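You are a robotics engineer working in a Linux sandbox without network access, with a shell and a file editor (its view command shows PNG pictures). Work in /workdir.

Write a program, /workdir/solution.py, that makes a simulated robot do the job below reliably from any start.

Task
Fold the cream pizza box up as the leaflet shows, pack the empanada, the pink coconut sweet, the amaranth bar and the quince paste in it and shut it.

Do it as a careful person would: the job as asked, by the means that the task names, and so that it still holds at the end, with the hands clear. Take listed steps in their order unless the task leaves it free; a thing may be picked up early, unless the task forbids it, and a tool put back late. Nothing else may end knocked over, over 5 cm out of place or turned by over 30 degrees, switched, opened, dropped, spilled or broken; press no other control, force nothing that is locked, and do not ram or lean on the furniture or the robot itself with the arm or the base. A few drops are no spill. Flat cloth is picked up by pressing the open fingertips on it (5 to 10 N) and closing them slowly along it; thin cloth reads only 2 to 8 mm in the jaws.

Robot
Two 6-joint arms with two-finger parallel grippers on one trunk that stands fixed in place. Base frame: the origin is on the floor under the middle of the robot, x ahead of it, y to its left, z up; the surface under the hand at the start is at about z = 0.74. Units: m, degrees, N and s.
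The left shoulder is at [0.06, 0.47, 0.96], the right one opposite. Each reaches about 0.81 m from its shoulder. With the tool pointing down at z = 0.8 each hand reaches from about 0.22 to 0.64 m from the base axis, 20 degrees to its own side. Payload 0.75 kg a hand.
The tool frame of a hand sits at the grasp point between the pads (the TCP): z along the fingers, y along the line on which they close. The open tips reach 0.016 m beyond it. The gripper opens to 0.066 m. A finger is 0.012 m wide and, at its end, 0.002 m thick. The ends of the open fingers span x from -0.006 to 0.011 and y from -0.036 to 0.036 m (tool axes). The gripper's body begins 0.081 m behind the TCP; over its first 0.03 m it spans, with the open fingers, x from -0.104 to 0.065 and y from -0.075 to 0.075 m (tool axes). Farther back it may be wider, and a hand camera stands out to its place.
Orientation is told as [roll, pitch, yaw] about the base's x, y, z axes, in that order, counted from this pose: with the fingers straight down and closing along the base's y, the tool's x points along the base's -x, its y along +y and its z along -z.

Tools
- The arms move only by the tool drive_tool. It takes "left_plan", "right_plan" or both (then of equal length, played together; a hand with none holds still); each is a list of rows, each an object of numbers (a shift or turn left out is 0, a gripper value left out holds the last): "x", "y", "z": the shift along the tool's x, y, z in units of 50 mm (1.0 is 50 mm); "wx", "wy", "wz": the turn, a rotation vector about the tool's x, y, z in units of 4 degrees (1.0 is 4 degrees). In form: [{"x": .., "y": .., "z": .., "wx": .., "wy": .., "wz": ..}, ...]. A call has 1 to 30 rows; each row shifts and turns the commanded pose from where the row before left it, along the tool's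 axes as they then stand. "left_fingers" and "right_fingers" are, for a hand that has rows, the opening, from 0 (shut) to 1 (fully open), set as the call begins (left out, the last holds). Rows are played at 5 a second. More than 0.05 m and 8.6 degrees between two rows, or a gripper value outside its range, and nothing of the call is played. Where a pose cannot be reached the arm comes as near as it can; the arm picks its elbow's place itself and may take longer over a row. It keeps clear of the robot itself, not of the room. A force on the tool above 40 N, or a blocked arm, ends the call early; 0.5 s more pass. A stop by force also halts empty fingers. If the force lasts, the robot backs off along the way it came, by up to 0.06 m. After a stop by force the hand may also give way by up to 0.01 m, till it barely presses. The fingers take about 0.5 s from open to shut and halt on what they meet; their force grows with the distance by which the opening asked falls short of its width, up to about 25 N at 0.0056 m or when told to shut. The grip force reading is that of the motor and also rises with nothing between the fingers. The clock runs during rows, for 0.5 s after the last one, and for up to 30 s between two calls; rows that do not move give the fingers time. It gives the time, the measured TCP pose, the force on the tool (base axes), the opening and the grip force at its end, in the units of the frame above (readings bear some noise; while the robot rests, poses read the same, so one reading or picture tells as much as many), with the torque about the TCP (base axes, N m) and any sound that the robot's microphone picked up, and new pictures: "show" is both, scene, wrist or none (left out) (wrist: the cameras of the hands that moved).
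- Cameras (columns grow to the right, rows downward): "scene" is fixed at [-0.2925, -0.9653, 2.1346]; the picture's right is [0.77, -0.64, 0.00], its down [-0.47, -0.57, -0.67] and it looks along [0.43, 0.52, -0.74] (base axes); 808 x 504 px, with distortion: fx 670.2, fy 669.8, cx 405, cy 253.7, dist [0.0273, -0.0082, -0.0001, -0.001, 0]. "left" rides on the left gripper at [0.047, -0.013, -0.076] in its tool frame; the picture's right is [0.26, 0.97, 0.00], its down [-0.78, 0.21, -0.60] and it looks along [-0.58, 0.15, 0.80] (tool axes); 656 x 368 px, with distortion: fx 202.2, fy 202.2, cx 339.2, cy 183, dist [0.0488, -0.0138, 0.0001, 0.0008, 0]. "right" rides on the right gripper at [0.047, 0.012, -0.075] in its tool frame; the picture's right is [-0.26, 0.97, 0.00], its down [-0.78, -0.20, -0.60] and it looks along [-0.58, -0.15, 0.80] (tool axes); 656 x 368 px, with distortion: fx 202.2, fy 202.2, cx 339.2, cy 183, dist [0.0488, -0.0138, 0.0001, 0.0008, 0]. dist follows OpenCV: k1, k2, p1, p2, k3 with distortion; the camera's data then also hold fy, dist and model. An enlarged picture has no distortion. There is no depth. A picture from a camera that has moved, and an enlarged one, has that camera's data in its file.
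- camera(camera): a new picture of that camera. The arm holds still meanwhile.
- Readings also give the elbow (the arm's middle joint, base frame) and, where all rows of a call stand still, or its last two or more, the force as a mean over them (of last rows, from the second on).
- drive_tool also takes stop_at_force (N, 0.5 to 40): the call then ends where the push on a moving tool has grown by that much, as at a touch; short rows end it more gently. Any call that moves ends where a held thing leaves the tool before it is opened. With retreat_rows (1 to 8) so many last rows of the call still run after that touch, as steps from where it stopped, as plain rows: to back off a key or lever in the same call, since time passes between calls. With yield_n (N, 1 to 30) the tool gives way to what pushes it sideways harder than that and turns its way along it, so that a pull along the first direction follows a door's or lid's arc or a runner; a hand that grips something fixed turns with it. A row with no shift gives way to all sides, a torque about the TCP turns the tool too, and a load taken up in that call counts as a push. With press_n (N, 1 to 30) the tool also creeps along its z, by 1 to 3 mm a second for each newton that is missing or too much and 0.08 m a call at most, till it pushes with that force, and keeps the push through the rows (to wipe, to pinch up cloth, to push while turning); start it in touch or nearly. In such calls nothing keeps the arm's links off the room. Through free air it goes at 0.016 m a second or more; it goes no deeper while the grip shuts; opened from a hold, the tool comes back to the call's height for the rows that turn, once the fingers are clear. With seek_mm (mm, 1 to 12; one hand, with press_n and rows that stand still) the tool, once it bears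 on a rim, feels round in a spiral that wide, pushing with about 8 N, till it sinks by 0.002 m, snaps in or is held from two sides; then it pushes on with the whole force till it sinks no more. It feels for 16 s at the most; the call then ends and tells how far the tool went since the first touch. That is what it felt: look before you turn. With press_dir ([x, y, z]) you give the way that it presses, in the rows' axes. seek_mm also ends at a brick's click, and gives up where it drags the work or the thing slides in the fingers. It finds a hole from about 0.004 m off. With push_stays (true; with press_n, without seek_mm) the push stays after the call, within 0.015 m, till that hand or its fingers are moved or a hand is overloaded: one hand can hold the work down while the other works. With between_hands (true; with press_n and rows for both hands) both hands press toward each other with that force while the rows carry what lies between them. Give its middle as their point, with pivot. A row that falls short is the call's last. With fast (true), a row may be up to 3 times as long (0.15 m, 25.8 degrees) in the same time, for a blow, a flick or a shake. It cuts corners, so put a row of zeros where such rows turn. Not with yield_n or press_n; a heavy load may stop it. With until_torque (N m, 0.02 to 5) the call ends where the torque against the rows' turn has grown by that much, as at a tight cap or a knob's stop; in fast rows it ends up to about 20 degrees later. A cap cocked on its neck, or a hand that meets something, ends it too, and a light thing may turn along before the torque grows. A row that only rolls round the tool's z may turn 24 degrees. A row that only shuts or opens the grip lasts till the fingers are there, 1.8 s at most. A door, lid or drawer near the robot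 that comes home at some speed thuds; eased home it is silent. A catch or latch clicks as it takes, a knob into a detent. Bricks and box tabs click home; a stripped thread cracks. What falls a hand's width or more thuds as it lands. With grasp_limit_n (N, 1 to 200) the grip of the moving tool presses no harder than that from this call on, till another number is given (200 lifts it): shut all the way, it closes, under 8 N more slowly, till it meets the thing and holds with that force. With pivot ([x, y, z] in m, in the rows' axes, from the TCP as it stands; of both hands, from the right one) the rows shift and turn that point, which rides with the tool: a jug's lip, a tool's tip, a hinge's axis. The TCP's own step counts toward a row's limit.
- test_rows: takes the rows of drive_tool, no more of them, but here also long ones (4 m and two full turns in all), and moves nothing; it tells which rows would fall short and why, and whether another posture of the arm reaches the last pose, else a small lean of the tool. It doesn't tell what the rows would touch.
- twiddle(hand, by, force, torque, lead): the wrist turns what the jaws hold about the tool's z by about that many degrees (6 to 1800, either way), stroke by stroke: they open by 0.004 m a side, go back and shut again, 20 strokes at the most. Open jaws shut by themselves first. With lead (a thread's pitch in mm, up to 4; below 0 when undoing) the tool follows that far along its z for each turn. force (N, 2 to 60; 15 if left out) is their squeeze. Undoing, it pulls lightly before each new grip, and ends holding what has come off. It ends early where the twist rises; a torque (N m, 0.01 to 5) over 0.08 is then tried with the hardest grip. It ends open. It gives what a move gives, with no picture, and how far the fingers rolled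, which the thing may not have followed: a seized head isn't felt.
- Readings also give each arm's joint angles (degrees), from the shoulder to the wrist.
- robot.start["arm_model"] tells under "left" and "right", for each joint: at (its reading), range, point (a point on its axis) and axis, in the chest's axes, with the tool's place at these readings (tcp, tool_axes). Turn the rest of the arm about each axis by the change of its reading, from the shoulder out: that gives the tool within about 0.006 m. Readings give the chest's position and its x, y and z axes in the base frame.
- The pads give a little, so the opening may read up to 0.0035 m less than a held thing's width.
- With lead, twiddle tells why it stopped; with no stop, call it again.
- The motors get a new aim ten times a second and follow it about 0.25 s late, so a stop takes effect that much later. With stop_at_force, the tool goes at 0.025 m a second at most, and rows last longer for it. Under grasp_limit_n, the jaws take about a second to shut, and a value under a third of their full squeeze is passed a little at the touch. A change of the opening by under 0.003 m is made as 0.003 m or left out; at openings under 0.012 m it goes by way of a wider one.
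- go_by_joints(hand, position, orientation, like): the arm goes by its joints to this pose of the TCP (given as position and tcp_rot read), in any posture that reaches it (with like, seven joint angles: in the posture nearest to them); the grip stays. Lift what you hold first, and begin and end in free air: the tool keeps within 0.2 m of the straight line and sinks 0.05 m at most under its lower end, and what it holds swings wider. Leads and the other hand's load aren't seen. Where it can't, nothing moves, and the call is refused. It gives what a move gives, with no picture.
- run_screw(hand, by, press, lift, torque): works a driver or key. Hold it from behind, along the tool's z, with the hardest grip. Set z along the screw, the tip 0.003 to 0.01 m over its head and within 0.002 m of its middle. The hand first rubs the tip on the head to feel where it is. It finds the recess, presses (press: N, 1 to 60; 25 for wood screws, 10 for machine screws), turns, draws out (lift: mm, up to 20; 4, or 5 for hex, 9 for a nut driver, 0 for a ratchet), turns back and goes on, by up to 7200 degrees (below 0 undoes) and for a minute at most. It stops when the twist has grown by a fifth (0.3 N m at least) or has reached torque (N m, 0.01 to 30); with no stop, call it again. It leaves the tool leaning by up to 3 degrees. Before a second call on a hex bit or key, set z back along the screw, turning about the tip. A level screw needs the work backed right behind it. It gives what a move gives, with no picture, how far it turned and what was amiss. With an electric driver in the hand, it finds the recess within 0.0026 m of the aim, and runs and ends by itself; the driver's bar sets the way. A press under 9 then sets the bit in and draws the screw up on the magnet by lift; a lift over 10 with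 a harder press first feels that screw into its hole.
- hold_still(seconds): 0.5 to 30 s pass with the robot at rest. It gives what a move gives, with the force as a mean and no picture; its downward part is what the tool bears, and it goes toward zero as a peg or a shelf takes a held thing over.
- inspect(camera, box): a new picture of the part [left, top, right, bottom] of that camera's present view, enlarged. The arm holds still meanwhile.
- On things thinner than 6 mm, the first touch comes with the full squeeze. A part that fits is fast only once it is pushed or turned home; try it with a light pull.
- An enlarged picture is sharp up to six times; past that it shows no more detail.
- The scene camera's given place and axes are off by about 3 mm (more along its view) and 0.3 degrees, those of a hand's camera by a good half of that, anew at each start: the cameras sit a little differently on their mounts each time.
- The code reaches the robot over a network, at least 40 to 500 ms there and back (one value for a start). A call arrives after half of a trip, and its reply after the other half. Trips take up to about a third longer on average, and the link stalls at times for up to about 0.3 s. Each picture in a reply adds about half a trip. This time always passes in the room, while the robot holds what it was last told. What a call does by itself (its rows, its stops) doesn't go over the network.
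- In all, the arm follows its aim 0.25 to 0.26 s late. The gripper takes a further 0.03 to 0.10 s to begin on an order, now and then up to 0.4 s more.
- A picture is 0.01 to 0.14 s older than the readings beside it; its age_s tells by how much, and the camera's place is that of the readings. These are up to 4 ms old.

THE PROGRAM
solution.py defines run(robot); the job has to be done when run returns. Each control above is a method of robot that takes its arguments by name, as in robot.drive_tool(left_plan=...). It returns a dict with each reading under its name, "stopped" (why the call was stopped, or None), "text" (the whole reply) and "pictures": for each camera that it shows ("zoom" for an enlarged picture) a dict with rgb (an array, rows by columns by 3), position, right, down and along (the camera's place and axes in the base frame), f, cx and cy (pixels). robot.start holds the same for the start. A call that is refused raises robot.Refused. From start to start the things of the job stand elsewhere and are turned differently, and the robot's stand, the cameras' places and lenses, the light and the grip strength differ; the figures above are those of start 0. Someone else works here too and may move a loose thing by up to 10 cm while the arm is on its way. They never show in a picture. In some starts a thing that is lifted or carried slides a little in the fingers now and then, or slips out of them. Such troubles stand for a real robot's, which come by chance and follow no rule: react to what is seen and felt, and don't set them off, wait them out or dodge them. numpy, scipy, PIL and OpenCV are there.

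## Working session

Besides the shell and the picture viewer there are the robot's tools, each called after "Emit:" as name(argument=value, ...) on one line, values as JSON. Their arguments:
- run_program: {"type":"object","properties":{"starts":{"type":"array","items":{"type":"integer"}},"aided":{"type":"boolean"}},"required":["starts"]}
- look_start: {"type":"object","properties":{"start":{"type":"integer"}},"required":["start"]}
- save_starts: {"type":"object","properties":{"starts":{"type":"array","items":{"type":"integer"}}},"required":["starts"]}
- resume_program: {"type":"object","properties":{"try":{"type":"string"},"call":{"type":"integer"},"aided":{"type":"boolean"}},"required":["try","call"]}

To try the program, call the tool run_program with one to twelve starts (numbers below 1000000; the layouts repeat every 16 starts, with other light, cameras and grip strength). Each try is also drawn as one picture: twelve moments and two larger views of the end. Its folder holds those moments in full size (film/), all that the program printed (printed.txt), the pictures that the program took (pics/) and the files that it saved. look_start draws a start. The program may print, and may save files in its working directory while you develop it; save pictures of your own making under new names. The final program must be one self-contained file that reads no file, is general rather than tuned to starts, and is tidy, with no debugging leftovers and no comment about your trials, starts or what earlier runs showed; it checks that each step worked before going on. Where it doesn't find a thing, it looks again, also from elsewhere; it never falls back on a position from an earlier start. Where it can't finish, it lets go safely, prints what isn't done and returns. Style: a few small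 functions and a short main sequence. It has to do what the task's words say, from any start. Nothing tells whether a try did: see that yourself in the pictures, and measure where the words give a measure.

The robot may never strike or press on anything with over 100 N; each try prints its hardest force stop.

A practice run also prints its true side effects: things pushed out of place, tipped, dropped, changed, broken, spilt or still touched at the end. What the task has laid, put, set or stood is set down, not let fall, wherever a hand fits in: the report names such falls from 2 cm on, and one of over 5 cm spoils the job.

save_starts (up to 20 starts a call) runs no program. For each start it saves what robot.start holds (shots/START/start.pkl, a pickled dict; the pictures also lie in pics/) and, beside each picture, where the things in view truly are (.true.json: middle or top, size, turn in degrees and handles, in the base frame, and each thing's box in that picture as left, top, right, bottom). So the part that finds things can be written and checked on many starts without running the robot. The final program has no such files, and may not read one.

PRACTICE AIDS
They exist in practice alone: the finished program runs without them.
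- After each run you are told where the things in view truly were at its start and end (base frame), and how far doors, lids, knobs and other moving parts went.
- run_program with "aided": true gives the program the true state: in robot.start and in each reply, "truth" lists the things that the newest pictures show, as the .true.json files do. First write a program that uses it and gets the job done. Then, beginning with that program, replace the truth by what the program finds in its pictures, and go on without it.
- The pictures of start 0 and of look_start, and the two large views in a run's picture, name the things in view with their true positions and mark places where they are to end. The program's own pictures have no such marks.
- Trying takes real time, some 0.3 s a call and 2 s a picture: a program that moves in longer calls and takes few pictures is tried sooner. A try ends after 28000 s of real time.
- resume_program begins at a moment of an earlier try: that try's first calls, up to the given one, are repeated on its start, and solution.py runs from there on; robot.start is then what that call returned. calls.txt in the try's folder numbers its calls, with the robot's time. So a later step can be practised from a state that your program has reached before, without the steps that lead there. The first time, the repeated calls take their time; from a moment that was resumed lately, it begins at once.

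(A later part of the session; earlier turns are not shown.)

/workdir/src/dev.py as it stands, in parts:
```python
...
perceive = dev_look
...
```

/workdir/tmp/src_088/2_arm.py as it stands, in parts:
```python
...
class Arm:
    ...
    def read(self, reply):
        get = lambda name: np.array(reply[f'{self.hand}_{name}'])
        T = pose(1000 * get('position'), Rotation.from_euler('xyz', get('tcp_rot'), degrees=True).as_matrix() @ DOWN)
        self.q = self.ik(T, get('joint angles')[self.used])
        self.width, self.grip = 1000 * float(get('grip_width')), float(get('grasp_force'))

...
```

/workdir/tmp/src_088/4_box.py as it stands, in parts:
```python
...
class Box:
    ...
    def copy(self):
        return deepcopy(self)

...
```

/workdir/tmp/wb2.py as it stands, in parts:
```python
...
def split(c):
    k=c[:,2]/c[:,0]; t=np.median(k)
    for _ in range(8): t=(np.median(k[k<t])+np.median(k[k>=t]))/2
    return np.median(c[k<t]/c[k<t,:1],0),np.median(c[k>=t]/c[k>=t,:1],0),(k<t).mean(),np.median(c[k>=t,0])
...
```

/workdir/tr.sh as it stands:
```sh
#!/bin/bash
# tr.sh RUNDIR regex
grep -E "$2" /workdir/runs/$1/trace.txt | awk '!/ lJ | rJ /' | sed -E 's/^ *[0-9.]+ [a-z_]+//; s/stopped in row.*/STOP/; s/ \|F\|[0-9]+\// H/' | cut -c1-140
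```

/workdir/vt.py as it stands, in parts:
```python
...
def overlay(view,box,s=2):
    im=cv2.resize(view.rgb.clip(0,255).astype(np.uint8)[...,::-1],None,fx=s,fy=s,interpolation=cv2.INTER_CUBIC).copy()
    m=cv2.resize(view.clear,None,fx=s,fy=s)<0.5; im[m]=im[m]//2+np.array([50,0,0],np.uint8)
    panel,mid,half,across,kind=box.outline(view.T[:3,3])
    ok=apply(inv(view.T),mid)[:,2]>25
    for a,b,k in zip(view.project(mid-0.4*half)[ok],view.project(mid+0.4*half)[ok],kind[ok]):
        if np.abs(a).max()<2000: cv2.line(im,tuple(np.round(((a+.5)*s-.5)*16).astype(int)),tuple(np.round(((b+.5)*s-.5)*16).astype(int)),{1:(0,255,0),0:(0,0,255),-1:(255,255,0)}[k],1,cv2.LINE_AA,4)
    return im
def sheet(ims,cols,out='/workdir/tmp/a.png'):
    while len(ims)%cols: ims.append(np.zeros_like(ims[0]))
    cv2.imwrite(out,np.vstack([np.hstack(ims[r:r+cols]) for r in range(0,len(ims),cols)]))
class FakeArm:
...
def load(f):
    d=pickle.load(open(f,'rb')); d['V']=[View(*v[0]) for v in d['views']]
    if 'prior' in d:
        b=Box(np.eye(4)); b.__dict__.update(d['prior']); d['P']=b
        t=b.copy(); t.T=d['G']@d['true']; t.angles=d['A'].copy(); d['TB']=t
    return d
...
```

Emit:
run_program(starts=[249,233,265,240,208,256], aided=true)

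```text
start 249: the program ran to its end; ended at 876 s after 438 calls; force stops 0; side effects: none; picture: runs/093_start249/film.png
truly, at the start (base frame, m): cream pizza box middle [0.399, 0.026, 0.741], turned -8.0 degrees; empanada middle [0.413, -0.248, 0.759], turned 102.0 degrees; cream pizza box inside top [0.399, 0.028, 0.743], turned -8.0 degrees; pink coconut sweet middle [0.496, -0.224, 0.759], turned 12.0 degrees; amaranth bar middle [0.517, -0.325, 0.758], turned 98.0 degrees; quince paste middle [0.436, -0.348, 0.758], turned 106.0 degrees; sweets board middle [0.466, -0.286, 0.744], turned 12.0 degrees; cream pizza box left side middle [0.294, 0.042, 0.741], turned to 0.0 degrees (shut 90.0, open 0.0); cream pizza box left front ear middle [0.278, -0.07, 0.741], turned to -0.0 degrees (shut 90.0, open 0.0); cream pizza box left back ear middle [0.31, 0.151, 0.741], turned to 0.0 degrees (shut 90.0, open 0.0); cream pizza box front wall middle [0.383, -0.084, 0.741], turned to -0.0 degrees (shut 90.0, open 0.0); cream pizza box back wall middle [0.415, 0.136, 0.741], turned to -0.0 degrees (shut 90.0, open 0.0); cream pizza box wall top middle [0.379, -0.112, 0.741], turned to -0.0 degrees (shut 90.0, open 0.0); cream pizza box inner wall middle [0.375, -0.139, 0.741], turned to 0.0 degrees (shut 90.0, open 0.0); cream pizza box right side middle [0.504, 0.011, 0.741], turned to 0.0 degrees (shut 90.0, open 0.0); cream pizza box left lid wing middle [0.336, 0.258, 0.741], turned to 0.0 degrees (shut 90.0, open 0.0)
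truly, at the end (base frame, m): cream pizza box middle [0.387, 0.018, 0.742], turned -1.0 degrees; empanada middle [0.413, -0.248, 0.759], turned 102.0 degrees; cream pizza box inside top [0.388, 0.02, 0.743], turned -1.0 degrees; pink coconut sweet middle [0.496, -0.224, 0.759], turned 12.0 degrees; amaranth bar middle [0.517, -0.325, 0.758], turned 98.0 degrees; quince paste middle [0.436, -0.348, 0.758], turned 106.0 degrees; cream pizza box wall top middle [0.386, -0.066, 0.791], turned to 86.9 degrees (shut 90.0, open 0.0); cream pizza box left side middle [0.306, 0.019, 0.766], turned to 89.2 degrees (shut 90.0, open 0.0); cream pizza box front wall middle [0.386, -0.069, 0.766], turned to 89.4 degrees (shut 90.0, open 0.0); cream pizza box inner wall middle [0.386, -0.062, 0.767], turned to 92.2 degrees (shut 90.0, open 0.0); cream pizza box right side middle [0.469, 0.017, 0.766], turned to 89.2 degrees (shut 90.0, open 0.0); cream pizza box left front ear middle [0.334, -0.065, 0.766], turned to 89.6 degrees (shut 90.0, open 0.0); cream pizza box back wall middle [0.389, 0.129, 0.742], turned to -0.0 degrees (shut 90.0, open 0.0); cream pizza box right back ear middle [0.445, 0.111, 0.766], turned to 66.3 degrees (shut 90.0, open 0.0); cream pizza box left lid wing middle [0.294, 0.24, 0.742], turned to 0.1 degrees (shut 90.0, open 0.0); sweets board middle [0.466, -0.286, 0.744], turned 12.0 degrees
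truly, parts that move: cream pizza box left side turns from 90 (shut) to 0 (open) degrees: 0 at the start, 0 to 140.5 on the way, 89.2 at the end; cream pizza box left front ear turns from 90 (shut) to 0 (open) degrees: -0 at the start, -18.2 to 135.8 on the way, 89.6 at the end; cream pizza box left back ear turns from 90 (shut) to 0 (open) degrees: 0 at the start, -12.3 to 136.3 on the way, 64.2 at the end; cream pizza box front wall turns from 90 (shut) to 0 (open) degrees: -0 at the start, -0.1 to 91.5 on the way, 89.4 at the end; cream pizza box back wall turns from 90 (shut) to 0 (open) degrees: -0 at the start, -0 to 0.2 on the way, -0 at the end; cream pizza box wall top turns from 90 (shut) to 0 (open) degrees: -0 at the start, -0 to 88.4 on the way, 86.9 at the end; cream pizza box inner wall turns from 90 (shut) to 0 (open) degrees: 0 at the start, -0.1 to 146.3 on the way, 92.2 at the end; cream pizza box right side turns from 90 (shut) to 0 (open) degrees: 0 at the start, 0 to 139.2 on the way, 89.2 at the end

start 233: the program ran to its end; ended at 857 s after 500 calls; force stops 2, the hardest at 40 N; side effects: none; picture: runs/093_start233/film.png
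truly, at the start (base frame, m): cream pizza box middle [0.399, 0.026, 0.741], turned -8.0 degrees; empanada middle [0.413, -0.248, 0.759], turned 102.0 degrees; cream pizza box inside top [0.399, 0.028, 0.743], turned -8.0 degrees; pink coconut sweet middle [0.496, -0.224, 0.759], turned 12.0 degrees; amaranth bar middle [0.517, -0.325, 0.758], turned 98.0 degrees; quince paste middle [0.436, -0.348, 0.758], turned 106.0 degrees; cream pizza box left side middle [0.294, 0.042, 0.741], turned to 0.0 degrees (shut 90.0, open 0.0); cream pizza box left front ear middle [0.278, -0.07, 0.741], turned to -0.0 degrees (shut 90.0, open 0.0); cream pizza box front wall middle [0.383, -0.084, 0.741], turned to -0.0 degrees (shut 90.0, open 0.0); cream pizza box wall top middle [0.379, -0.112, 0.741], turned to -0.0 degrees (shut 90.0, open 0.0); cream pizza box left back ear middle [0.31, 0.151, 0.741], turned to 0.0 degrees (shut 90.0, open 0.0); sweets board middle [0.466, -0.286, 0.744], turned 12.0 degrees; cream pizza box inner wall middle [0.375, -0.139, 0.741], turned to 0.0 degrees (shut 90.0, open 0.0); cream pizza box back wall middle [0.415, 0.136, 0.741], turned to -0.0 degrees (shut 90.0, open 0.0); cream pizza box right side middle [0.504, 0.011, 0.741], turned to 0.0 degrees (shut 90.0, open 0.0); cream pizza box right front ear middle [0.487, -0.101, 0.741], turned to -0.0 degrees (shut 90.0, open 0.0)
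truly, at the end (base frame, m): cream pizza box middle [0.388, 0.022, 0.741], turned 0.0 degrees; empanada middle [0.413, -0.248, 0.759], turned 102.0 degrees; cream pizza box inside top [0.388, 0.024, 0.743], turned 0.0 degrees; pink coconut sweet middle [0.496, -0.224, 0.759], turned 12.0 degrees; amaranth bar middle [0.517, -0.325, 0.758], turned 98.0 degrees; quince paste middle [0.436, -0.348, 0.758], turned 106.0 degrees; cream pizza box wall top middle [0.388, -0.062, 0.791], turned to 87.9 degrees (shut 90.0, open 0.0); cream pizza box left side middle [0.306, 0.022, 0.766], turned to 89.2 degrees (shut 90.0, open 0.0); cream pizza box front wall middle [0.388, -0.065, 0.766], turned to 89.4 degrees (shut 90.0, open 0.0); cream pizza box inner wall middle [0.388, -0.058, 0.767], turned to 91.2 degrees (shut 90.0, open 0.0); cream pizza box left back ear middle [0.331, 0.118, 0.766], turned to 62.0 degrees (shut 90.0, open 0.0); cream pizza box right side middle [0.47, 0.022, 0.766], turned to 89.2 degrees (shut 90.0, open 0.0); cream pizza box left front ear middle [0.336, -0.061, 0.766], turned to 89.6 degrees (shut 90.0, open 0.0); cream pizza box back wall middle [0.388, 0.133, 0.741], turned to -0.0 degrees (shut 90.0, open 0.0); cream pizza box right back ear middle [0.446, 0.118, 0.766], turned to 61.7 degrees (shut 90.0, open 0.0); cream pizza box left lid wing middle [0.292, 0.243, 0.742], turned to 0.1 degrees (shut 90.0, open 0.0)
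truly, parts that move: cream pizza box left side turns from 90 (shut) to 0 (open) degrees: 0 at the start, 0 to 140.1 on the way, 89.2 at the end; cream pizza box left front ear turns from 90 (shut) to 0 (open) degrees: -0 at the start, -25.2 to 136.8 on the way, 89.6 at the end; cream pizza box front wall turns from 90 (shut) to 0 (open) degrees: -0 at the start, -0.1 to 91.3 on the way, 89.4 at the end; cream pizza box wall top turns from 90 (shut) to 0 (open) degrees: -0 at the start, -0.1 to 89.4 on the way, 87.9 at the end; cream pizza box left back ear turns from 90 (shut) to 0 (open) degrees: 0 at the start, -11.6 to 134.2 on the way, 62 at the end; cream pizza box inner wall turns from 90 (shut) to 0 (open) degrees: 0 at the start, 0 to 148.3 on the way, 91.2 at the end; cream pizza box back wall turns from 90 (shut) to 0 (open) degrees: -0 at the start, -0 to 0.2 on the way, -0 at the end; cream pizza box right side turns from 90 (shut) to 0 (open) degrees: 0 at the start, 0 to 138.9 on the way, 89.2 at the end
fold_front_ears: the right hand was stopped
fold_front_ears: the right hand was stopped

start 265: the program ran to its end; ended at 953 s after 482 calls; force stops 1, the hardest at 40 N; side effects: none; picture: runs/093_start265/film.png
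truly, at the start (base frame, m): cream pizza box middle [0.399, 0.026, 0.741], turned -8.0 degrees; empanada middle [0.413, -0.248, 0.759], turned 102.0 degrees; cream pizza box inside top [0.399, 0.028, 0.743], turned -8.0 degrees; pink coconut sweet middle [0.496, -0.224, 0.759], turned 12.0 degrees; amaranth bar middle [0.517, -0.325, 0.758], turned 98.0 degrees; quince paste middle [0.436, -0.348, 0.758], turned 106.0 degrees; cream pizza box left side middle [0.294, 0.042, 0.741], turned to 0.0 degrees (shut 90.0, open 0.0); cream pizza box back wall middle [0.415, 0.136, 0.741], turned to -0.0 degrees (shut 90.0, open 0.0); cream pizza box left back ear middle [0.31, 0.151, 0.741], turned to 0.0 degrees (shut 90.0, open 0.0); sweets board middle [0.466, -0.286, 0.744], turned 12.0 degrees; cream pizza box front wall middle [0.383, -0.084, 0.741], turned to -0.0 degrees (shut 90.0, open 0.0); cream pizza box left front ear middle [0.278, -0.07, 0.741], turned to -0.0 degrees (shut 90.0, open 0.0); cream pizza box right side middle [0.504, 0.011, 0.741], turned to 0.0 degrees (shut 90.0, open 0.0); cream pizza box wall top middle [0.379, -0.112, 0.741], turned to -0.0 degrees (shut 90.0, open 0.0); cream pizza box right back ear middle [0.52, 0.12, 0.741], turned to 0.0 degrees (shut 90.0, open 0.0); cream pizza box inner wall middle [0.375, -0.139, 0.741], turned to 0.0 degrees (shut 90.0, open 0.0)
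truly, at the end (base frame, m): cream pizza box middle [0.382, 0.023, 0.742], turned -1.0 degrees; empanada middle [0.413, -0.248, 0.759], turned 102.0 degrees; cream pizza box inside top [0.382, 0.025, 0.743], turned -1.0 degrees; pink coconut sweet middle [0.496, -0.224, 0.759], turned 12.0 degrees; amaranth bar middle [0.517, -0.325, 0.758], turned 98.0 degrees; quince paste middle [0.436, -0.348, 0.758], turned 106.0 degrees; cream pizza box left side middle [0.301, 0.024, 0.766], turned to 89.1 degrees (shut 90.0, open 0.0); cream pizza box wall top middle [0.381, -0.061, 0.791], turned to 85.7 degrees (shut 90.0, open 0.0); cream pizza box front wall middle [0.381, -0.064, 0.766], turned to 89.4 degrees (shut 90.0, open 0.0); cream pizza box inner wall middle [0.381, -0.057, 0.767], turned to 93.4 degrees (shut 90.0, open 0.0); cream pizza box right side middle [0.464, 0.022, 0.766], turned to 89.1 degrees (shut 90.0, open 0.0); cream pizza box left front ear middle [0.329, -0.06, 0.766], turned to 89.6 degrees (shut 90.0, open 0.0); cream pizza box back wall middle [0.384, 0.134, 0.741], turned to -0.0 degrees (shut 90.0, open 0.0); cream pizza box right back ear middle [0.441, 0.117, 0.766], turned to 65.5 degrees (shut 90.0, open 0.0); cream pizza box lid middle [0.386, 0.24, 0.741], turned to -0.0 degrees (shut 90.0, open 0.0); sweets board middle [0.466, -0.286, 0.744], turned 12.0 degrees
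truly, parts that move: cream pizza box left side turns from 90 (shut) to 0 (open) degrees: 0 at the start, 0 to 140.9 on the way, 89.1 at the end; cream pizza box back wall turns from 90 (shut) to 0 (open) degrees: -0 at the start, -0 to 0.1 on the way, -0 at the end; cream pizza box left back ear turns from 90 (shut) to 0 (open) degrees: 0 at the start, -13.2 to 135.2 on the way, 63.9 at the end; cream pizza box front wall turns from 90 (shut) to 0 (open) degrees: -0 at the start, -0.1 to 90.6 on the way, 89.4 at the end; cream pizza box left front ear turns from 90 (shut) to 0 (open) degrees: -0 at the start, -18.8 to 138 on the way, 89.6 at the end; cream pizza box right side turns from 90 (shut) to 0 (open) degrees: 0 at the start, 0 to 135.8 on the way, 89.1 at the end; cream pizza box wall top turns from 90 (shut) to 0 (open) degrees: -0 at the start, -0.2 to 87.1 on the way, 85.7 at the end; cream pizza box right back ear turns from 90 (shut) to 0 (open) degrees: 0 at the start, -2.8 to 134.2 on the way, 65.5 at the end
fold_front_ears: the right hand was stopped

start 240: the program ran to its end; ended at 970 s after 488 calls; force stops 1, the hardest at 40 N; side effects: none; picture: runs/093_start240/film.png
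truly, at the start (base frame, m): cream pizza box middle [0.457, 0.025, 0.741], turned -22.0 degrees; empanada middle [0.49, -0.38, 0.759], turned -95.0 degrees; cream pizza box inside top [0.458, 0.026, 0.743], turned -22.0 degrees; pink coconut sweet middle [0.404, -0.38, 0.759], turned 175.0 degrees; amaranth bar middle [0.413, -0.277, 0.758], turned -99.0 degrees; quince paste middle [0.497, -0.278, 0.758], turned -91.0 degrees; cream pizza box left front ear middle [0.317, -0.039, 0.741], turned to -0.0 degrees (shut 90.0, open 0.0); cream pizza box left side middle [0.359, 0.065, 0.741], turned to 0.0 degrees (shut 90.0, open 0.0); cream pizza box front wall middle [0.415, -0.078, 0.741], turned to -0.0 degrees (shut 90.0, open 0.0); cream pizza box wall top middle [0.404, -0.104, 0.741], turned to -0.0 degrees (shut 90.0, open 0.0); cream pizza box inner wall middle [0.394, -0.129, 0.741], turned to 0.0 degrees (shut 90.0, open 0.0); cream pizza box left back ear middle [0.402, 0.167, 0.741], turned to 0.0 degrees (shut 90.0, open 0.0); cream pizza box right front ear middle [0.513, -0.12, 0.741], turned to -0.0 degrees (shut 90.0, open 0.0); sweets board middle [0.45, -0.329, 0.744], turned 175.0 degrees; cream pizza box back wall middle [0.5, 0.128, 0.741], turned to -0.0 degrees (shut 90.0, open 0.0); cream pizza box right side middle [0.556, -0.016, 0.741], turned to 0.0 degrees (shut 90.0, open 0.0)
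truly, at the end (base frame, m): cream pizza box middle [0.39, 0.03, 0.741], turned -1.0 degrees; empanada middle [0.49, -0.38, 0.759], turned -95.0 degrees; cream pizza box inside top [0.39, 0.032, 0.743], turned -1.0 degrees; pink coconut sweet middle [0.404, -0.38, 0.759], turned 175.0 degrees; amaranth bar middle [0.413, -0.277, 0.758], turned -99.0 degrees; quince paste middle [0.497, -0.278, 0.758], turned -91.0 degrees; cream pizza box right front ear middle [0.441, -0.054, 0.766], turned to 89.6 degrees (shut 90.0, open 0.0); cream pizza box wall top middle [0.389, -0.053, 0.791], turned to 88.4 degrees (shut 90.0, open 0.0); cream pizza box left side middle [0.308, 0.031, 0.766], turned to 89.3 degrees (shut 90.0, open 0.0); cream pizza box front wall middle [0.389, -0.056, 0.766], turned to 89.4 degrees (shut 90.0, open 0.0); cream pizza box inner wall middle [0.389, -0.049, 0.767], turned to 90.7 degrees (shut 90.0, open 0.0); cream pizza box left back ear middle [0.334, 0.127, 0.766], turned to 63.4 degrees (shut 90.0, open 0.0); cream pizza box right side middle [0.471, 0.03, 0.766], turned to 89.3 degrees (shut 90.0, open 0.0); cream pizza box back wall middle [0.391, 0.142, 0.741], turned to -0.0 degrees (shut 90.0, open 0.0); cream pizza box right back ear middle [0.448, 0.126, 0.766], turned to 62.8 degrees (shut 90.0, open 0.0); cream pizza box left lid wing middle [0.296, 0.252, 0.742], turned to 0.1 degrees (shut 90.0, open 0.0)
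truly, parts that move: cream pizza box left front ear turns from 90 (shut) to 0 (open) degrees: -0 at the start, -27 to 135.6 on the way, 89.6 at the end; cream pizza box left side turns from 90 (shut) to 0 (open) degrees: 0 at the start, 0 to 138.9 on the way, 89.3 at the end; cream pizza box front wall turns from 90 (shut) to 0 (open) degrees: -0 at the start, -0.1 to 90.6 on the way, 89.4 at the end; cream pizza box wall top turns from 90 (shut) to 0 (open) degrees: -0 at the start, -0.9 to 89.9 on the way, 88.4 at the end; cream pizza box inner wall turns from 90 (shut) to 0 (open) degrees: 0 at the start, -0.1 to 145.8 on the way, 90.7 at the end; cream pizza box left back ear turns from 90 (shut) to 0 (open) degrees: 0 at the start, -9 to 135.3 on the way, 63.4 at the end; cream pizza box right front ear turns from 90 (shut) to 0 (open) degrees: -0 at the start, -19.3 to 138 on the way, 89.6 at the end; cream pizza box back wall turns from 90 (shut) to 0 (open) degrees: -0 at the start, -0.3 to 0.1 on the way, -0 at the end
fold_front_ears: the right hand was stopped

start 208: the program ran to its end; ended at 817 s after 477 calls; force stops 0; side effects: none; picture: runs/093_start208/film.png
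truly, at the start (base frame, m): cream pizza box middle [0.457, 0.025, 0.741], turned -22.0 degrees; empanada middle [0.49, -0.38, 0.759], turned -95.0 degrees; cream pizza box inside top [0.458, 0.026, 0.743], turned -22.0 degrees; pink coconut sweet middle [0.404, -0.38, 0.759], turned 175.0 degrees; amaranth bar middle [0.413, -0.277, 0.758], turned -99.0 degrees; quince paste middle [0.497, -0.278, 0.758], turned -91.0 degrees; cream pizza box left side middle [0.359, 0.065, 0.741], turned to 0.0 degrees (shut 90.0, open 0.0); cream pizza box left front ear middle [0.317, -0.039, 0.741], turned to -0.0 degrees (shut 90.0, open 0.0); sweets board middle [0.45, -0.329, 0.744], turned 175.0 degrees; cream pizza box front wall middle [0.415, -0.078, 0.741], turned to -0.0 degrees (shut 90.0, open 0.0); cream pizza box wall top middle [0.404, -0.104, 0.741], turned to -0.0 degrees (shut 90.0, open 0.0); cream pizza box inner wall middle [0.394, -0.129, 0.741], turned to 0.0 degrees (shut 90.0, open 0.0); cream pizza box left back ear middle [0.402, 0.167, 0.741], turned to 0.0 degrees (shut 90.0, open 0.0); cream pizza box back wall middle [0.5, 0.128, 0.741], turned to -0.0 degrees (shut 90.0, open 0.0); cream pizza box right side middle [0.556, -0.016, 0.741], turned to 0.0 degrees (shut 90.0, open 0.0); cream pizza box right front ear middle [0.513, -0.12, 0.741], turned to -0.0 degrees (shut 90.0, open 0.0)
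truly, at the end (base frame, m): cream pizza box middle [0.396, 0.031, 0.742], turned 0.0 degrees; empanada middle [0.49, -0.38, 0.759], turned -95.0 degrees; cream pizza box inside top [0.396, 0.033, 0.743], turned 0.0 degrees; pink coconut sweet middle [0.404, -0.38, 0.759], turned 175.0 degrees; amaranth bar middle [0.413, -0.277, 0.758], turned -99.0 degrees; quince paste middle [0.497, -0.278, 0.758], turned -91.0 degrees; cream pizza box wall top middle [0.396, -0.052, 0.791], turned to 87.7 degrees (shut 90.0, open 0.0); cream pizza box left side middle [0.314, 0.031, 0.766], turned to 89.2 degrees (shut 90.0, open 0.0); cream pizza box front wall middle [0.396, -0.055, 0.766], turned to 89.4 degrees (shut 90.0, open 0.0); cream pizza box inner wall middle [0.396, -0.048, 0.767], turned to 91.4 degrees (shut 90.0, open 0.0); cream pizza box left back ear middle [0.338, 0.128, 0.766], turned to 59.8 degrees (shut 90.0, open 0.0); cream pizza box right side middle [0.478, 0.032, 0.766], turned to 89.2 degrees (shut 90.0, open 0.0); cream pizza box left front ear middle [0.344, -0.052, 0.766], turned to 89.6 degrees (shut 90.0, open 0.0); cream pizza box back wall middle [0.396, 0.143, 0.742], turned to -0.0 degrees (shut 90.0, open 0.0); cream pizza box right back ear middle [0.454, 0.128, 0.766], turned to 61.2 degrees (shut 90.0, open 0.0); cream pizza box left lid wing middle [0.299, 0.252, 0.742], turned to 0.1 degrees (shut 90.0, open 0.0)
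truly, parts that move: cream pizza box left side turns from 90 (shut) to 0 (open) degrees: 0 at the start, 0 to 139.7 on the way, 89.2 at the end; cream pizza box left front ear turns from 90 (shut) to 0 (open) degrees: -0 at the start, -20.6 to 137.1 on the way, 89.6 at the end; cream pizza box front wall turns from 90 (shut) to 0 (open) degrees: -0 at the start, -0.1 to 90.6 on the way, 89.4 at the end; cream pizza box wall top turns from 90 (shut) to 0 (open) degrees: -0 at the start, -0.8 to 89.2 on the way, 87.7 at the end; cream pizza box inner wall turns from 90 (shut) to 0 (open) degrees: 0 at the start, 0 to 150.5 on the way, 91.4 at the end; cream pizza box left back ear turns from 90 (shut) to 0 (open) degrees: 0 at the start, -10.8 to 130.3 on the way, 59.8 at the end; cream pizza box back wall turns from 90 (shut) to 0 (open) degrees: -0 at the start, -0 to -0 on the way, -0 at the end; cream pizza box right side turns from 90 (shut) to 0 (open) degrees: 0 at the start, 0 to 136.1 on the way, 89.2 at the end

start 256: the program ran to its end; ended at 1071 s after 542 calls; force stops 2, the hardest at 40 N; side effects: none; picture: runs/093_start256/film.png
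truly, at the start (base frame, m): cream pizza box middle [0.457, 0.025, 0.741], turned -22.0 degrees; empanada middle [0.49, -0.38, 0.759], turned -95.0 degrees; cream pizza box inside top [0.458, 0.026, 0.743], turned -22.0 degrees; pink coconut sweet middle [0.404, -0.38, 0.759], turned 175.0 degrees; amaranth bar middle [0.413, -0.277, 0.758], turned -99.0 degrees; quince paste middle [0.497, -0.278, 0.758], turned -91.0 degrees; cream pizza box left front ear middle [0.317, -0.039, 0.741], turned to -0.0 degrees (shut 90.0, open 0.0); cream pizza box left side middle [0.359, 0.065, 0.741], turned to 0.0 degrees (shut 90.0, open 0.0); cream pizza box front wall middle [0.415, -0.078, 0.741], turned to -0.0 degrees (shut 90.0, open 0.0); cream pizza box wall top middle [0.404, -0.104, 0.741], turned to -0.0 degrees (shut 90.0, open 0.0); cream pizza box inner wall middle [0.394, -0.129, 0.741], turned to 0.0 degrees (shut 90.0, open 0.0); cream pizza box left back ear middle [0.402, 0.167, 0.741], turned to 0.0 degrees (shut 90.0, open 0.0); cream pizza box right front ear middle [0.513, -0.12, 0.741], turned to -0.0 degrees (shut 90.0, open 0.0); cream pizza box back wall middle [0.5, 0.128, 0.741], turned to -0.0 degrees (shut 90.0, open 0.0); cream pizza box right side middle [0.556, -0.016, 0.741], turned to 0.0 degrees (shut 90.0, open 0.0); sweets board middle [0.45, -0.329, 0.744], turned 175.0 degrees
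truly, at the end (base frame, m): cream pizza box middle [0.396, 0.027, 0.742], turned 1.0 degrees; empanada middle [0.49, -0.38, 0.759], turned -95.0 degrees; cream pizza box inside top [0.396, 0.029, 0.743], turned 1.0 degrees; pink coconut sweet middle [0.404, -0.38, 0.759], turned 175.0 degrees; amaranth bar middle [0.413, -0.277, 0.758], turned -99.0 degrees; quince paste middle [0.497, -0.278, 0.758], turned -91.0 degrees; cream pizza box right front ear middle [0.449, -0.056, 0.766], turned to 89.6 degrees (shut 90.0, open 0.0); cream pizza box wall top middle [0.396, -0.057, 0.791], turned to 88.7 degrees (shut 90.0, open 0.0); cream pizza box left side middle [0.314, 0.026, 0.766], turned to 89.3 degrees (shut 90.0, open 0.0); cream pizza box front wall middle [0.397, -0.06, 0.766], turned to 89.4 degrees (shut 90.0, open 0.0); cream pizza box inner wall middle [0.396, -0.053, 0.766], turned to 90.4 degrees (shut 90.0, open 0.0); cream pizza box left back ear middle [0.337, 0.123, 0.766], turned to 61.5 degrees (shut 90.0, open 0.0); cream pizza box right side middle [0.477, 0.028, 0.766], turned to 89.3 degrees (shut 90.0, open 0.0); cream pizza box back wall middle [0.394, 0.138, 0.741], turned to -0.0 degrees (shut 90.0, open 0.0); cream pizza box right back ear middle [0.452, 0.123, 0.766], turned to 63.0 degrees (shut 90.0, open 0.0); cream pizza box left lid wing middle [0.297, 0.246, 0.742], turned to 0.1 degrees (shut 90.0, open 0.0)
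truly, parts that move: cream pizza box left front ear turns from 90 (shut) to 0 (open) degrees: -0 at the start, -27.4 to 139.2 on the way, 89.6 at the end; cream pizza box left side turns from 90 (shut) to 0 (open) degrees: 0 at the start, 0 to 141.4 on the way, 89.3 at the end; cream pizza box front wall turns from 90 (shut) to 0 (open) degrees: -0 at the start, -0.1 to 91.1 on the way, 89.4 at the end; cream pizza box wall top turns from 90 (shut) to 0 (open) degrees: -0 at the start, -0.8 to 90.2 on the way, 88.7 at the end; cream pizza box inner wall turns from 90 (shut) to 0 (open) degrees: 0 at the start, 0 to 145.8 on the way, 90.4 at the end; cream pizza box left back ear turns from 90 (shut) to 0 (open) degrees: 0 at the start, -14.3 to 133.7 on the way, 61.5 at the end; cream pizza box right front ear turns from 90 (shut) to 0 (open) degrees: -0 at the start, -26.7 to 140.2 on the way, 89.6 at the end; cream pizza box back wall turns from 90 (shut) to 0 (open) degrees: -0 at the start, -0 to 0.1 on the way, -0 at the end
fold_front_ears: the right hand was stopped
fold_front_ears: the right hand was stopped
```

```bash
cd /workdir && cp tmp/solution_092.py solution.py; for s in 249 233 265 240 208 256; do echo "== $s"; awk '/MARK fold_sides/,/MARK fold_front_ears/' runs/093_start$s/log.txt | cut -c1-200; grep '^cal' runs/093_start$s/log.txt | tail -1; done
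```

```text
== 249
MARK fold_sides 487.4 [393. 123.] -1 SL76 FL-6 BL79 SR76 FR-10 BR78 13:13
32 bring  moved [6 5 1]
36 crimp:IW BL65 BR68
37 crimp:IW IW16
39 crimp:IW IW31
41 turn_ear:left FL78 | OFF [0 0 0] FL+13
42 nudge:left  | OFF [0 0 0] FL+13
43 turn_ear:righ SL84 | OFF [ 0 -2  1] FL+10
44 turn_ear:righ FR79 | OFF [0 0 0] FL+12 FR+11
45 nudge:righ  | OFF [1 1 0] FL+12 FR+12
46 hold SR83 | OFF [ 1 -2  0] FL+14
47 curl_front  | OFF [ 1 -2  0] FL+14
48 curl_front FW10 IW87 | OFF [ 0 -2  0] FL+14
MARK fold_front_ears 743.3 [386.  41.] 0 FW10 IW87 SL84 FL78 BL64 SR83 FR79 BR66 19:04
cal right [ 0.6  0.   0.5 -0.9 -1.9 -2. ] [ 0.6  0.4 -1.3 -0.1  0.   0. ] [0.8 2.9 0.6]
== 233
MARK fold_sides 420.2 [394. 121.] -1 SL77 FL-10 BL77 SR75 FR-10 BR77 12:12
32 bring  moved [4 8 0]
36 crimp:IW BL63 BR65
  STOP crimp:IW stopped in row 4 (right hand): the force on the tool passed its limit 
MISHAP the right hand was stopped play:260<move:251<crimp:902<bend:1465<fold_front_ears:1505 IW17 SL77 FL-10 BL63 SR75 FR-10 BR65
37 find:IW IW13 moved [2 7 1]
  STOP crimp:IW stopped in row 4 (right hand): the force on the tool passed its limit 
MISHAP the right hand was stopped play:260<move:251<crimp:902<bend:1465<fold_front_ears:1505 IW22 SL77 FL-10 BL62 SR75 FR-10 BR64
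40 find:IW BR62 moved [2 5 0]
45 crimp:IW IW33
47 turn_ear:left FL78 | OFF [0 1 0] FL+12
48 nudge:left  | OFF [0 1 0] FL+12
49 turn_ear:righ SL84 | OFF [ 0 -1  0] FL+10
50 turn_ear:righ FR79 | OFF [0 1 0] FL+12 FR+11
51 nudge:righ  | OFF [1 1 0] FR+12
52 hold SR83 | OFF [ 0 -2  0] FL+12
53 curl_front  | OFF [ 0 -1  0] FL+12
54 curl_front FW6 IW88 | OFF [ 1 -2  0] FL+12
MARK fold_front_ears 743.5 [380.  48.] 0 FW6 IW88 SL84 FL79 BL62 SR83 FR79 BR62 19:15
cal right [ 0.4 -0.1  0.5 -0.9 -1.8 -2.2] [ 1.9  1.6 -2.5 -0.4 -0.  -0. ] [0.6 3.4 0.1]
== 265
MARK fold_sides 490.0 [403. 120.] -1 SL74 FL-6 BL77 SR73 FR-8 BR77 13:37
33 bring  moved [ 7 10  1]
37 crimp:IW BL65 BR66
  STOP crimp:IW stopped in row 4 (right hand): the force on the tool passed its limit 
MISHAP the right hand was stopped play:260<move:251<crimp:902<bend:1465<fold_front_ears:1505 IW12 SL74 FL-6 BL65 SR73 FR-8 BR66
38 find:IW  moved [1 6 0]
45 crimp:IW IW25
47 turn_ear:left FL80 | OFF [0 0 1] FL+13
48 nudge:left  | OFF [ 0 -3  0] FL+11
49 turn_ear:righ SL84 | OFF [ 0 -1  1] FL+8
50 turn_ear:righ FR79 | OFF [0 1 0] FL+11 FR+12
51 nudge:righ  | OFF [0 1 0] FL+11 FR+12
52 hold SR81 | OFF [ 0 -1  0] FL+11 FR+6
54 curl_front FW7 IW86 | OFF [ 0 -3  0]
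MARK fold_front_ears 822.6 [384.  48.] 0 FW7 IW86 SL84 FL80 BL64 SR81 FR79 BR66 20:39
cal right [ 0.6 -0.1  0.6 -0.9 -1.8 -1.9] [ 2.1  0.1 -1.4 -0.   0.1  0. ] [0.6 3.1 0.4]
== 240
MARK fold_sides 540.7 [399. 128.] 1 SL77 FL-12 BL78 SR78 FR-8 BR78 14:10
39 crimp:IW BL64 BR66
  STOP crimp:IW stopped in row 4 (right hand): the force on the tool passed its limit 
MISHAP the right hand was stopped play:260<move:251<crimp:902<bend:1465<fold_front_ears:1505 WT10 IW31 SL77 FL-12 BL64 SR78 FR-8 BR66
40 find:IW WT0 IW12 moved [3 6 1]
44 crimp:IW BR63
45 crimp:IW IW26
47 turn_ear:left FL78 | OFF [0 1 0] FL+13
48 nudge:left  | OFF [-1  1  0] FL+13
49 turn_ear:righ SL83 | OFF [-1  0  0] FL+9
50 turn_ear:righ FR80 | OFF [0 2 0] FL+12 FR+11
51 nudge:righ  | OFF [-1  2  0] FL+12 FR+10
52 hold SR85 | OFF [ 0 -1  0] FL+12
53 curl_front  | OFF [ 0 -1  0] FL+12
54 curl_front FW7 IW70
MARK fold_front_ears 832.7 [394.  51.] 0 FW7 IW70 SL83 FL78 BL63 SR85 FR80 BR63 20:43
cal right [-0.3  0.6 -0.7 -0.7  0.5 -1.1] [ 0.8 -0.9  3.   0.2  0.  -0. ] [-7.5 -5.4 -0.4]
== 208
MARK fold_sides 482.4 [404. 126.] -1 SL77 FL-8 BL75 SR76 FR-6 BR76 13:15
39 bring  moved [4 8 0]
43 crimp:IW BL61 BR63 | OFF [-1  1  0] BL+6
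44 crimp:IW IW14 | OFF [-2  0  0] BL+6
45 crimp:IW  | OFF [-1  1  0] BL+6
46 crimp:IW IW25 | OFF [0 1 0] BL+6
47 turn_ear:left  | OFF [0 0 0] BL+6
48 turn_ear:left FL79 | OFF [0 1 0] FL+13 BL+7
49 nudge:left  | OFF [0 1 0] FL+13
50 turn_ear:righ SL85 | OFF [1 0 0] FL+10
51 turn_ear:righ FR79 | OFF [1 1 0] FL+12 FR+13
52 nudge:righ  | OFF [0 2 0] FL+12 FR+13
53 hold SR81 | OFF [0 1 0] FL+12 FR+13
54 curl_front  | OFF [-1  0  0] FL+12 FR+13
55 curl_front FW6 IW72 | OFF [ 0 -9  0] IW+7 FL+9 FR+7
MARK fold_front_ears 704.0 [396.  48.] 0 FW6 IW72 SL84 FL79 BL60 SR81 FR79 BR61 18:30
cal right [-0.3  0.6 -0.7 -0.7  0.6 -0.9] [-1.1 -1.3 -0.9 -0.   0.1  0.1] [-6.9 -4.  -0.4]
== 256
MARK fold_sides 550.1 [410. 127.] 1 SL78 FL-13 BL77 SR77 FR-13 BR78 14:19
40 crimp:IW BL60 BR62 | OFF [-1  1  0] BL+7
  STOP crimp:IW stopped in row 4 (right hand): the force on the tool passed its limit 
MISHAP the right hand was stopped play:260<move:251<crimp:902<bend:1465<fold_front_ears:1505 IW12 SL78 FL-13 BL61 SR77 FR-12 BR62
41 find:IW  moved [3 5 0]
45 crimp:IW  | OFF [-1  1  0] BL+6
  STOP crimp:IW stopped in row 4 (right hand): the force on the tool passed its limit 
MISHAP the right hand was stopped play:260<move:251<crimp:902<bend:1465<fold_front_ears:1505 WT5 IW48 SL78 FL-13 BL61 SR77 FR-12 BR63
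46 find:IW WT0 IW23 moved [3 7 0]
50 crimp:IW  | OFF [0 1 0] BL+6
51 crimp:IW IW33 | LOST 0.33 [-1  3  0] BL+6
52 crimp:IW  | OFF [-1  3  0] BL+6
53 turn_ear:left  | OFF [0 1 0] BL+6
54 turn_ear:left FL80 | OFF [0 1 0] FL+10 BL+6
55 nudge:left  | OFF [ 0 -2  0] IW-6 FL+8 BL+7
56 turn_ear:righ SL85 | OFF [0 1 0] FL+8 BL+7
57 turn_ear:righ FR81 | OFF [1 1 0] FL+10 BL+7
58 nudge:righ  | OFF [1 1 0] FL+10 BL+7
59 hold SR85 | OFF [0 0 0] FL+10 BL+7
60 curl_front  | OFF [0 1 0] FL+10 BL+7
61 curl_front FW8 IW70 | OFF [-1 -9  0] IW+13 FL+8 BL+7
MARK fold_front_ears 934.3 [402.  48.] 1 FW8 IW70 SL84 FL80 BL61 SR85 FR81 BR63 22:31
cal right [-0.2  0.6 -0.7 -0.7  0.5 -1. ] [ 1.  -0.7 -1.1 -0.2  0.1  0.1] [-7.  -4.6 -0.4]
```

```bash
cd /workdir && cat vt.py; cat tmp/sv.py; ls runs/093_start249/data | sed -n 35,50p; ./tr.sh 093_start233 'crimp:IW' | head -60
```

```text
"""Offline helpers for the tracker."""
import pickle,sys,time,glob,json
for f in sorted(glob.glob('/workdir/src/[1-5]_*.py')): exec(compile(open(f).read(),f,'exec'))
np.set_printoptions(precision=1,suppress=True,linewidth=200)
def tname(n): return 'cream pizza box '+{'flap':'lid flap','left wing':'left lid wing','right wing':'right lid wing'}.get(n,n)
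SH=dict(zip(NAMES,'- FW WT IW BW LID LF SL FL BL WL SR FR BR WR'.split()))
def overlay(view,box,s=2):
    im=cv2.resize(view.rgb.clip(0,255).astype(np.uint8)[...,::-1],None,fx=s,fy=s,interpolation=cv2.INTER_CUBIC).copy()
    m=cv2.resize(view.clear,None,fx=s,fy=s)<0.5; im[m]=im[m]//2+np.array([50,0,0],np.uint8)
    panel,mid,half,across,kind=box.outline(view.T[:3,3])
    ok=apply(inv(view.T),mid)[:,2]>25
    for a,b,k in zip(view.project(mid-0.4*half)[ok],view.project(mid+0.4*half)[ok],kind[ok]):
        if np.abs(a).max()<2000: cv2.line(im,tuple(np.round(((a+.5)*s-.5)*16).astype(int)),tuple(np.round(((b+.5)*s-.5)*16).astype(int)),{1:(0,255,0),0:(0,0,255),-1:(255,255,0)}[k],1,cv2.LINE_AA,4)
    return im
def sheet(ims,cols,out='/workdir/tmp/a.png'):
    while len(ims)%cols: ims.append(np.zeros_like(ims[0]))
    cv2.imwrite(out,np.vstack([np.hstack(ims[r:r+cols]) for r in range(0,len(ims),cols)]))
class FakeArm:
    def __init__(s,v,o=None): s.v=v; s.other=o; s.calibrated=v is not None
    def view(s): return s.v
def load(f):
    d=pickle.load(open(f,'rb')); d['V']=[View(*v[0]) for v in d['views']]
    if 'prior' in d:
        b=Box(np.eye(4)); b.__dict__.update(d['prior']); d['P']=b
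        t=b.copy(); t.T=d['G']@d['true']; t.angles=d['A'].copy(); d['TB']=t
    return d
def relook(d,box=None):
    b=(box or d['P']).copy(); a=FakeArm(d['V'][0],FakeArm(d["V"][1] if len(d["V"])>1 else None)); ok=look(a,b,*d['args'][0],**d['args'][1]); return ok,b
"""sv.py RUN n[:view] ... -> raw views of dumps in tmp/a.png"""
exec(open('/workdir/vt.py').read())
ims=[]
for a in sys.argv[2:]:
    n,*k=a.split(':'); d=pickle.load(open(glob.glob('/workdir/runs/%s*/data/%03d_*.pkl'%(sys.argv[1],int(n)))[0],'rb'))
    v=d['views'][int(k[0]) if k else 0]; im=v[0][0]['rgb'][...,::-1].copy(); cv2.putText(im,a+' '+d['tag']+' '+v[1],(4,16),0,.5,(0,255,255),1); ims.append(im)
sheet(ims,2)
035_look.pkl
036_look.pkl
037_look.pkl
038_look.pkl
039_look.pkl
040_look.pkl
041_look.pkl
042_look.pkl
043_look.pkl
044_look.pkl
045_look.pkl
046_look.pkl
047_look.pkl
048_look.pkl
049_look.pkl
050_look.pkl
:IW:734 r15 +[-2,-128,85.1] -[-2,-194,81.7] w66.0 g0 F[-8,-10,2] H16  
:IW:738 r3 +[-1,-129,14.5] -[-1,-195,11.5] w66.0 g0 F[3,3,5] H16  
:IW:898 r3 +[-1,-130,4.8] -[-1,-196,2.0] w66.0 g0 F[-3,-2,7] H16  
:IW:899 r1 +[-1,-130,4.8] -[-1,-196,1.9] w66.0 g0 F[6,9,25] H12  
:IW:902 r6 +[-1,-132,4.7] -[-1,-190,2.1] w58.4 g9 F[-3,-7,20] H14  
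:IW:902 r6 +[-1,-132,4.7] -[-1,-190,3.2] w57.7 g12 F[-8,-12,20] H13  
:IW:902 r4 +[-1,-132,4.8] -[-1,-188,15.5] w57.3 g10 F[-8,-14,19] H14 WT8 IW8 
:IW:902 r4 +[-1,-132,5.2] -[-1,-184,27.7] w56.1 g10 F[-10,-18,23] H13 WT14 IW17 
:IW:902 r4 +[-1,-142,6.8] -[-1,-178,34.9] w45.5 g4 F[5,5,2] H5 WT9 IW34 STOP
:IW:734 r14 +[-1,-129,84.7] -[-1,-194,82.5] w65.8 g0 F[-8,-9,2] H13  
:IW:738 r3 +[-1,-129,24.4] -[-1,-195,22.6] w65.8 g0 F[3,2,4] H13  
:IW:898 r4 +[-2,-130,4.7] -[-2,-195,3.3] w65.5 g0 F[-2,-3,6] H12  
:IW:899 r1 +[-1,-130,4.5] -[-2,-195,2.6] w65.3 g0 F[3,4,21] H11  
:IW:902 r6 +[-2,-130,4.6] -[-3,-189,3.0] w59.1 g10 F[-7,-11,20] H12  
:IW:902 r6 +[-2,-130,4.6] -[-2,-189,4.3] w59.1 g13 F[-7,-11,20] H13 IW16 
:IW:902 r4 +[-1,-131,4.9] -[-2,-186,16.1] w56.6 g10 F[-9,-15,20] H12 WT5 IW26 
:IW:902 r4 +[-2,-135,5.1] -[-2,-181,25.6] w50.6 g10 F[-13,-23,22] H13 WT8 IW37 
:IW:902 r4 +[-0,-134,5.3] -[-1,-179,39.2] w56.4 g0 F[7,14,5] H5 WT1 IW22 STOP
:IW:734 r15 +[1,-127,85.3] -[1,-193,84.0] w66.0 g0 F[-7,-10,2] H13  
:IW:738 r3 +[1,-127,31.9] -[1,-193,30.9] w66.0 g0 F[3,3,5] H13  
:IW:898 r5 +[-1,-128,4.9] -[-0,-194,4.1] w66.0 g0 F[-3,-4,6] H12  
:IW:899 r1 +[-0,-128,4.6] -[-1,-194,3.6] w65.5 g0 F[4,4,18] H10  
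:IW:902 r6 +[-0,-128,4.8] -[-1,-186,3.8] w57.3 g8 F[-6,-8,17] H12  
:IW:902 r6 +[-1,-128,5.0] -[-2,-185,5.0] w57.0 g7 F[-6,-10,17] H11 IW24 
:IW:902 r4 +[-0,-130,4.9] -[-1,-182,16.1] w53.1 g3 F[-9,-14,18] H12 WT4 IW36 
:IW:902 r4 +[-0,-131,5.2] -[-1,-176,25.6] w49.7 g1 F[-10,-16,19] H12 WT8 IW48 
:IW:902 r4 +[-0,-132,5.5] -[-0,-168,32.6] w45.5 g0 F[-13,-23,19] H12 IW64 
:IW:905 r9 +[-1,-132,5.6] -[-1,-168,32.8] w45.3 g0 F[-10,-19,15] H13  
:IW:908 r3 +[-1,-131,5.0] -[-1,-178,28.1] w52.0 g0 F[7,7,9] H14 WT5 IW47 
:IW:908 r3 +[-0,-131,5.0] -[-1,-185,20.1] w55.4 g0 F[7,8,8] H13 WT1 IW34 
:IW:909 r2 +[-1,-130,6.1] -[-1,-188,23.1] w60.5 g0 F[2,1,-7] H13 IW33 
:IW:912 r7 +[-6,-119,64.6] -[-6,-183,82.5] w66.0 g0 F[0,-2,-7] H13  
:IW:914 r4 +[-6,-198,75.8] -[-6,-261,93.3] w66.0 g0 F[8,11,-4] H12  
:IW:745 r1 +[-6,-199,75.3] -[-6,-262,92.8] w66.0 g0 F[9,11,-3] H13  
```

```bash
cd /workdir && cat > tmp/o1.py <<'E'
exec(open('/workdir/vt.py').read())
ims=[]
for n in sys.argv[2:]:
    n,*k=n.split(':')
    d=load(glob.glob('/workdir/runs/%s/data/%03d_*.pkl'%(sys.argv[1],int(n)))[0])
    b=d['P'].copy(); a=FakeArm(d['V'][0],FakeArm(d['V'][1])); found,seen=perceive(a,b)
    print(n,d['tag'],'%.2f'%found,'prior',d['P'].angles.round(),'\n seen',seen.angles.round(),'\n true',d['A'].round())
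    for box in (seen,d['TB']): ims.append(overlay(d['V'][int(k[0]) if k else 0],box,2)[:500,200:1100])
sheet(ims,2)
E
python3 tmp/o1.py 093_start249 41 44
```

```text
41 turn_ear:left 0.74 prior [  0.   0.   0.  30.   0.  -0.  -0.  76.  70.  63.   0.  77. -10.  66.   0.] 
 seen [ 0.  0.  0. 30.  0. -0. -0. 76. 92. 63.  0. 76. -9. 66.  0.] 
 true [  0.  -0.   1.  31.   0.  -0.   0.  76.  78.  64.   0.  76. -10.  68.   0.]
44 turn_ear:righ 0.68 prior [ 0.  0.  0. 33.  0. -0. -0. 84. 89. 63.  0. 75. 70. 65.  0.] 
 seen [ 0.  0.  0. 32.  0. -0. -0. 84. 91. 63.  0. 75. 91. 65.  0.] 
 true [ 0. -0.  1. 31.  0. -0.  0. 84. 78. 64.  0. 76. 79. 67.  0.]
```

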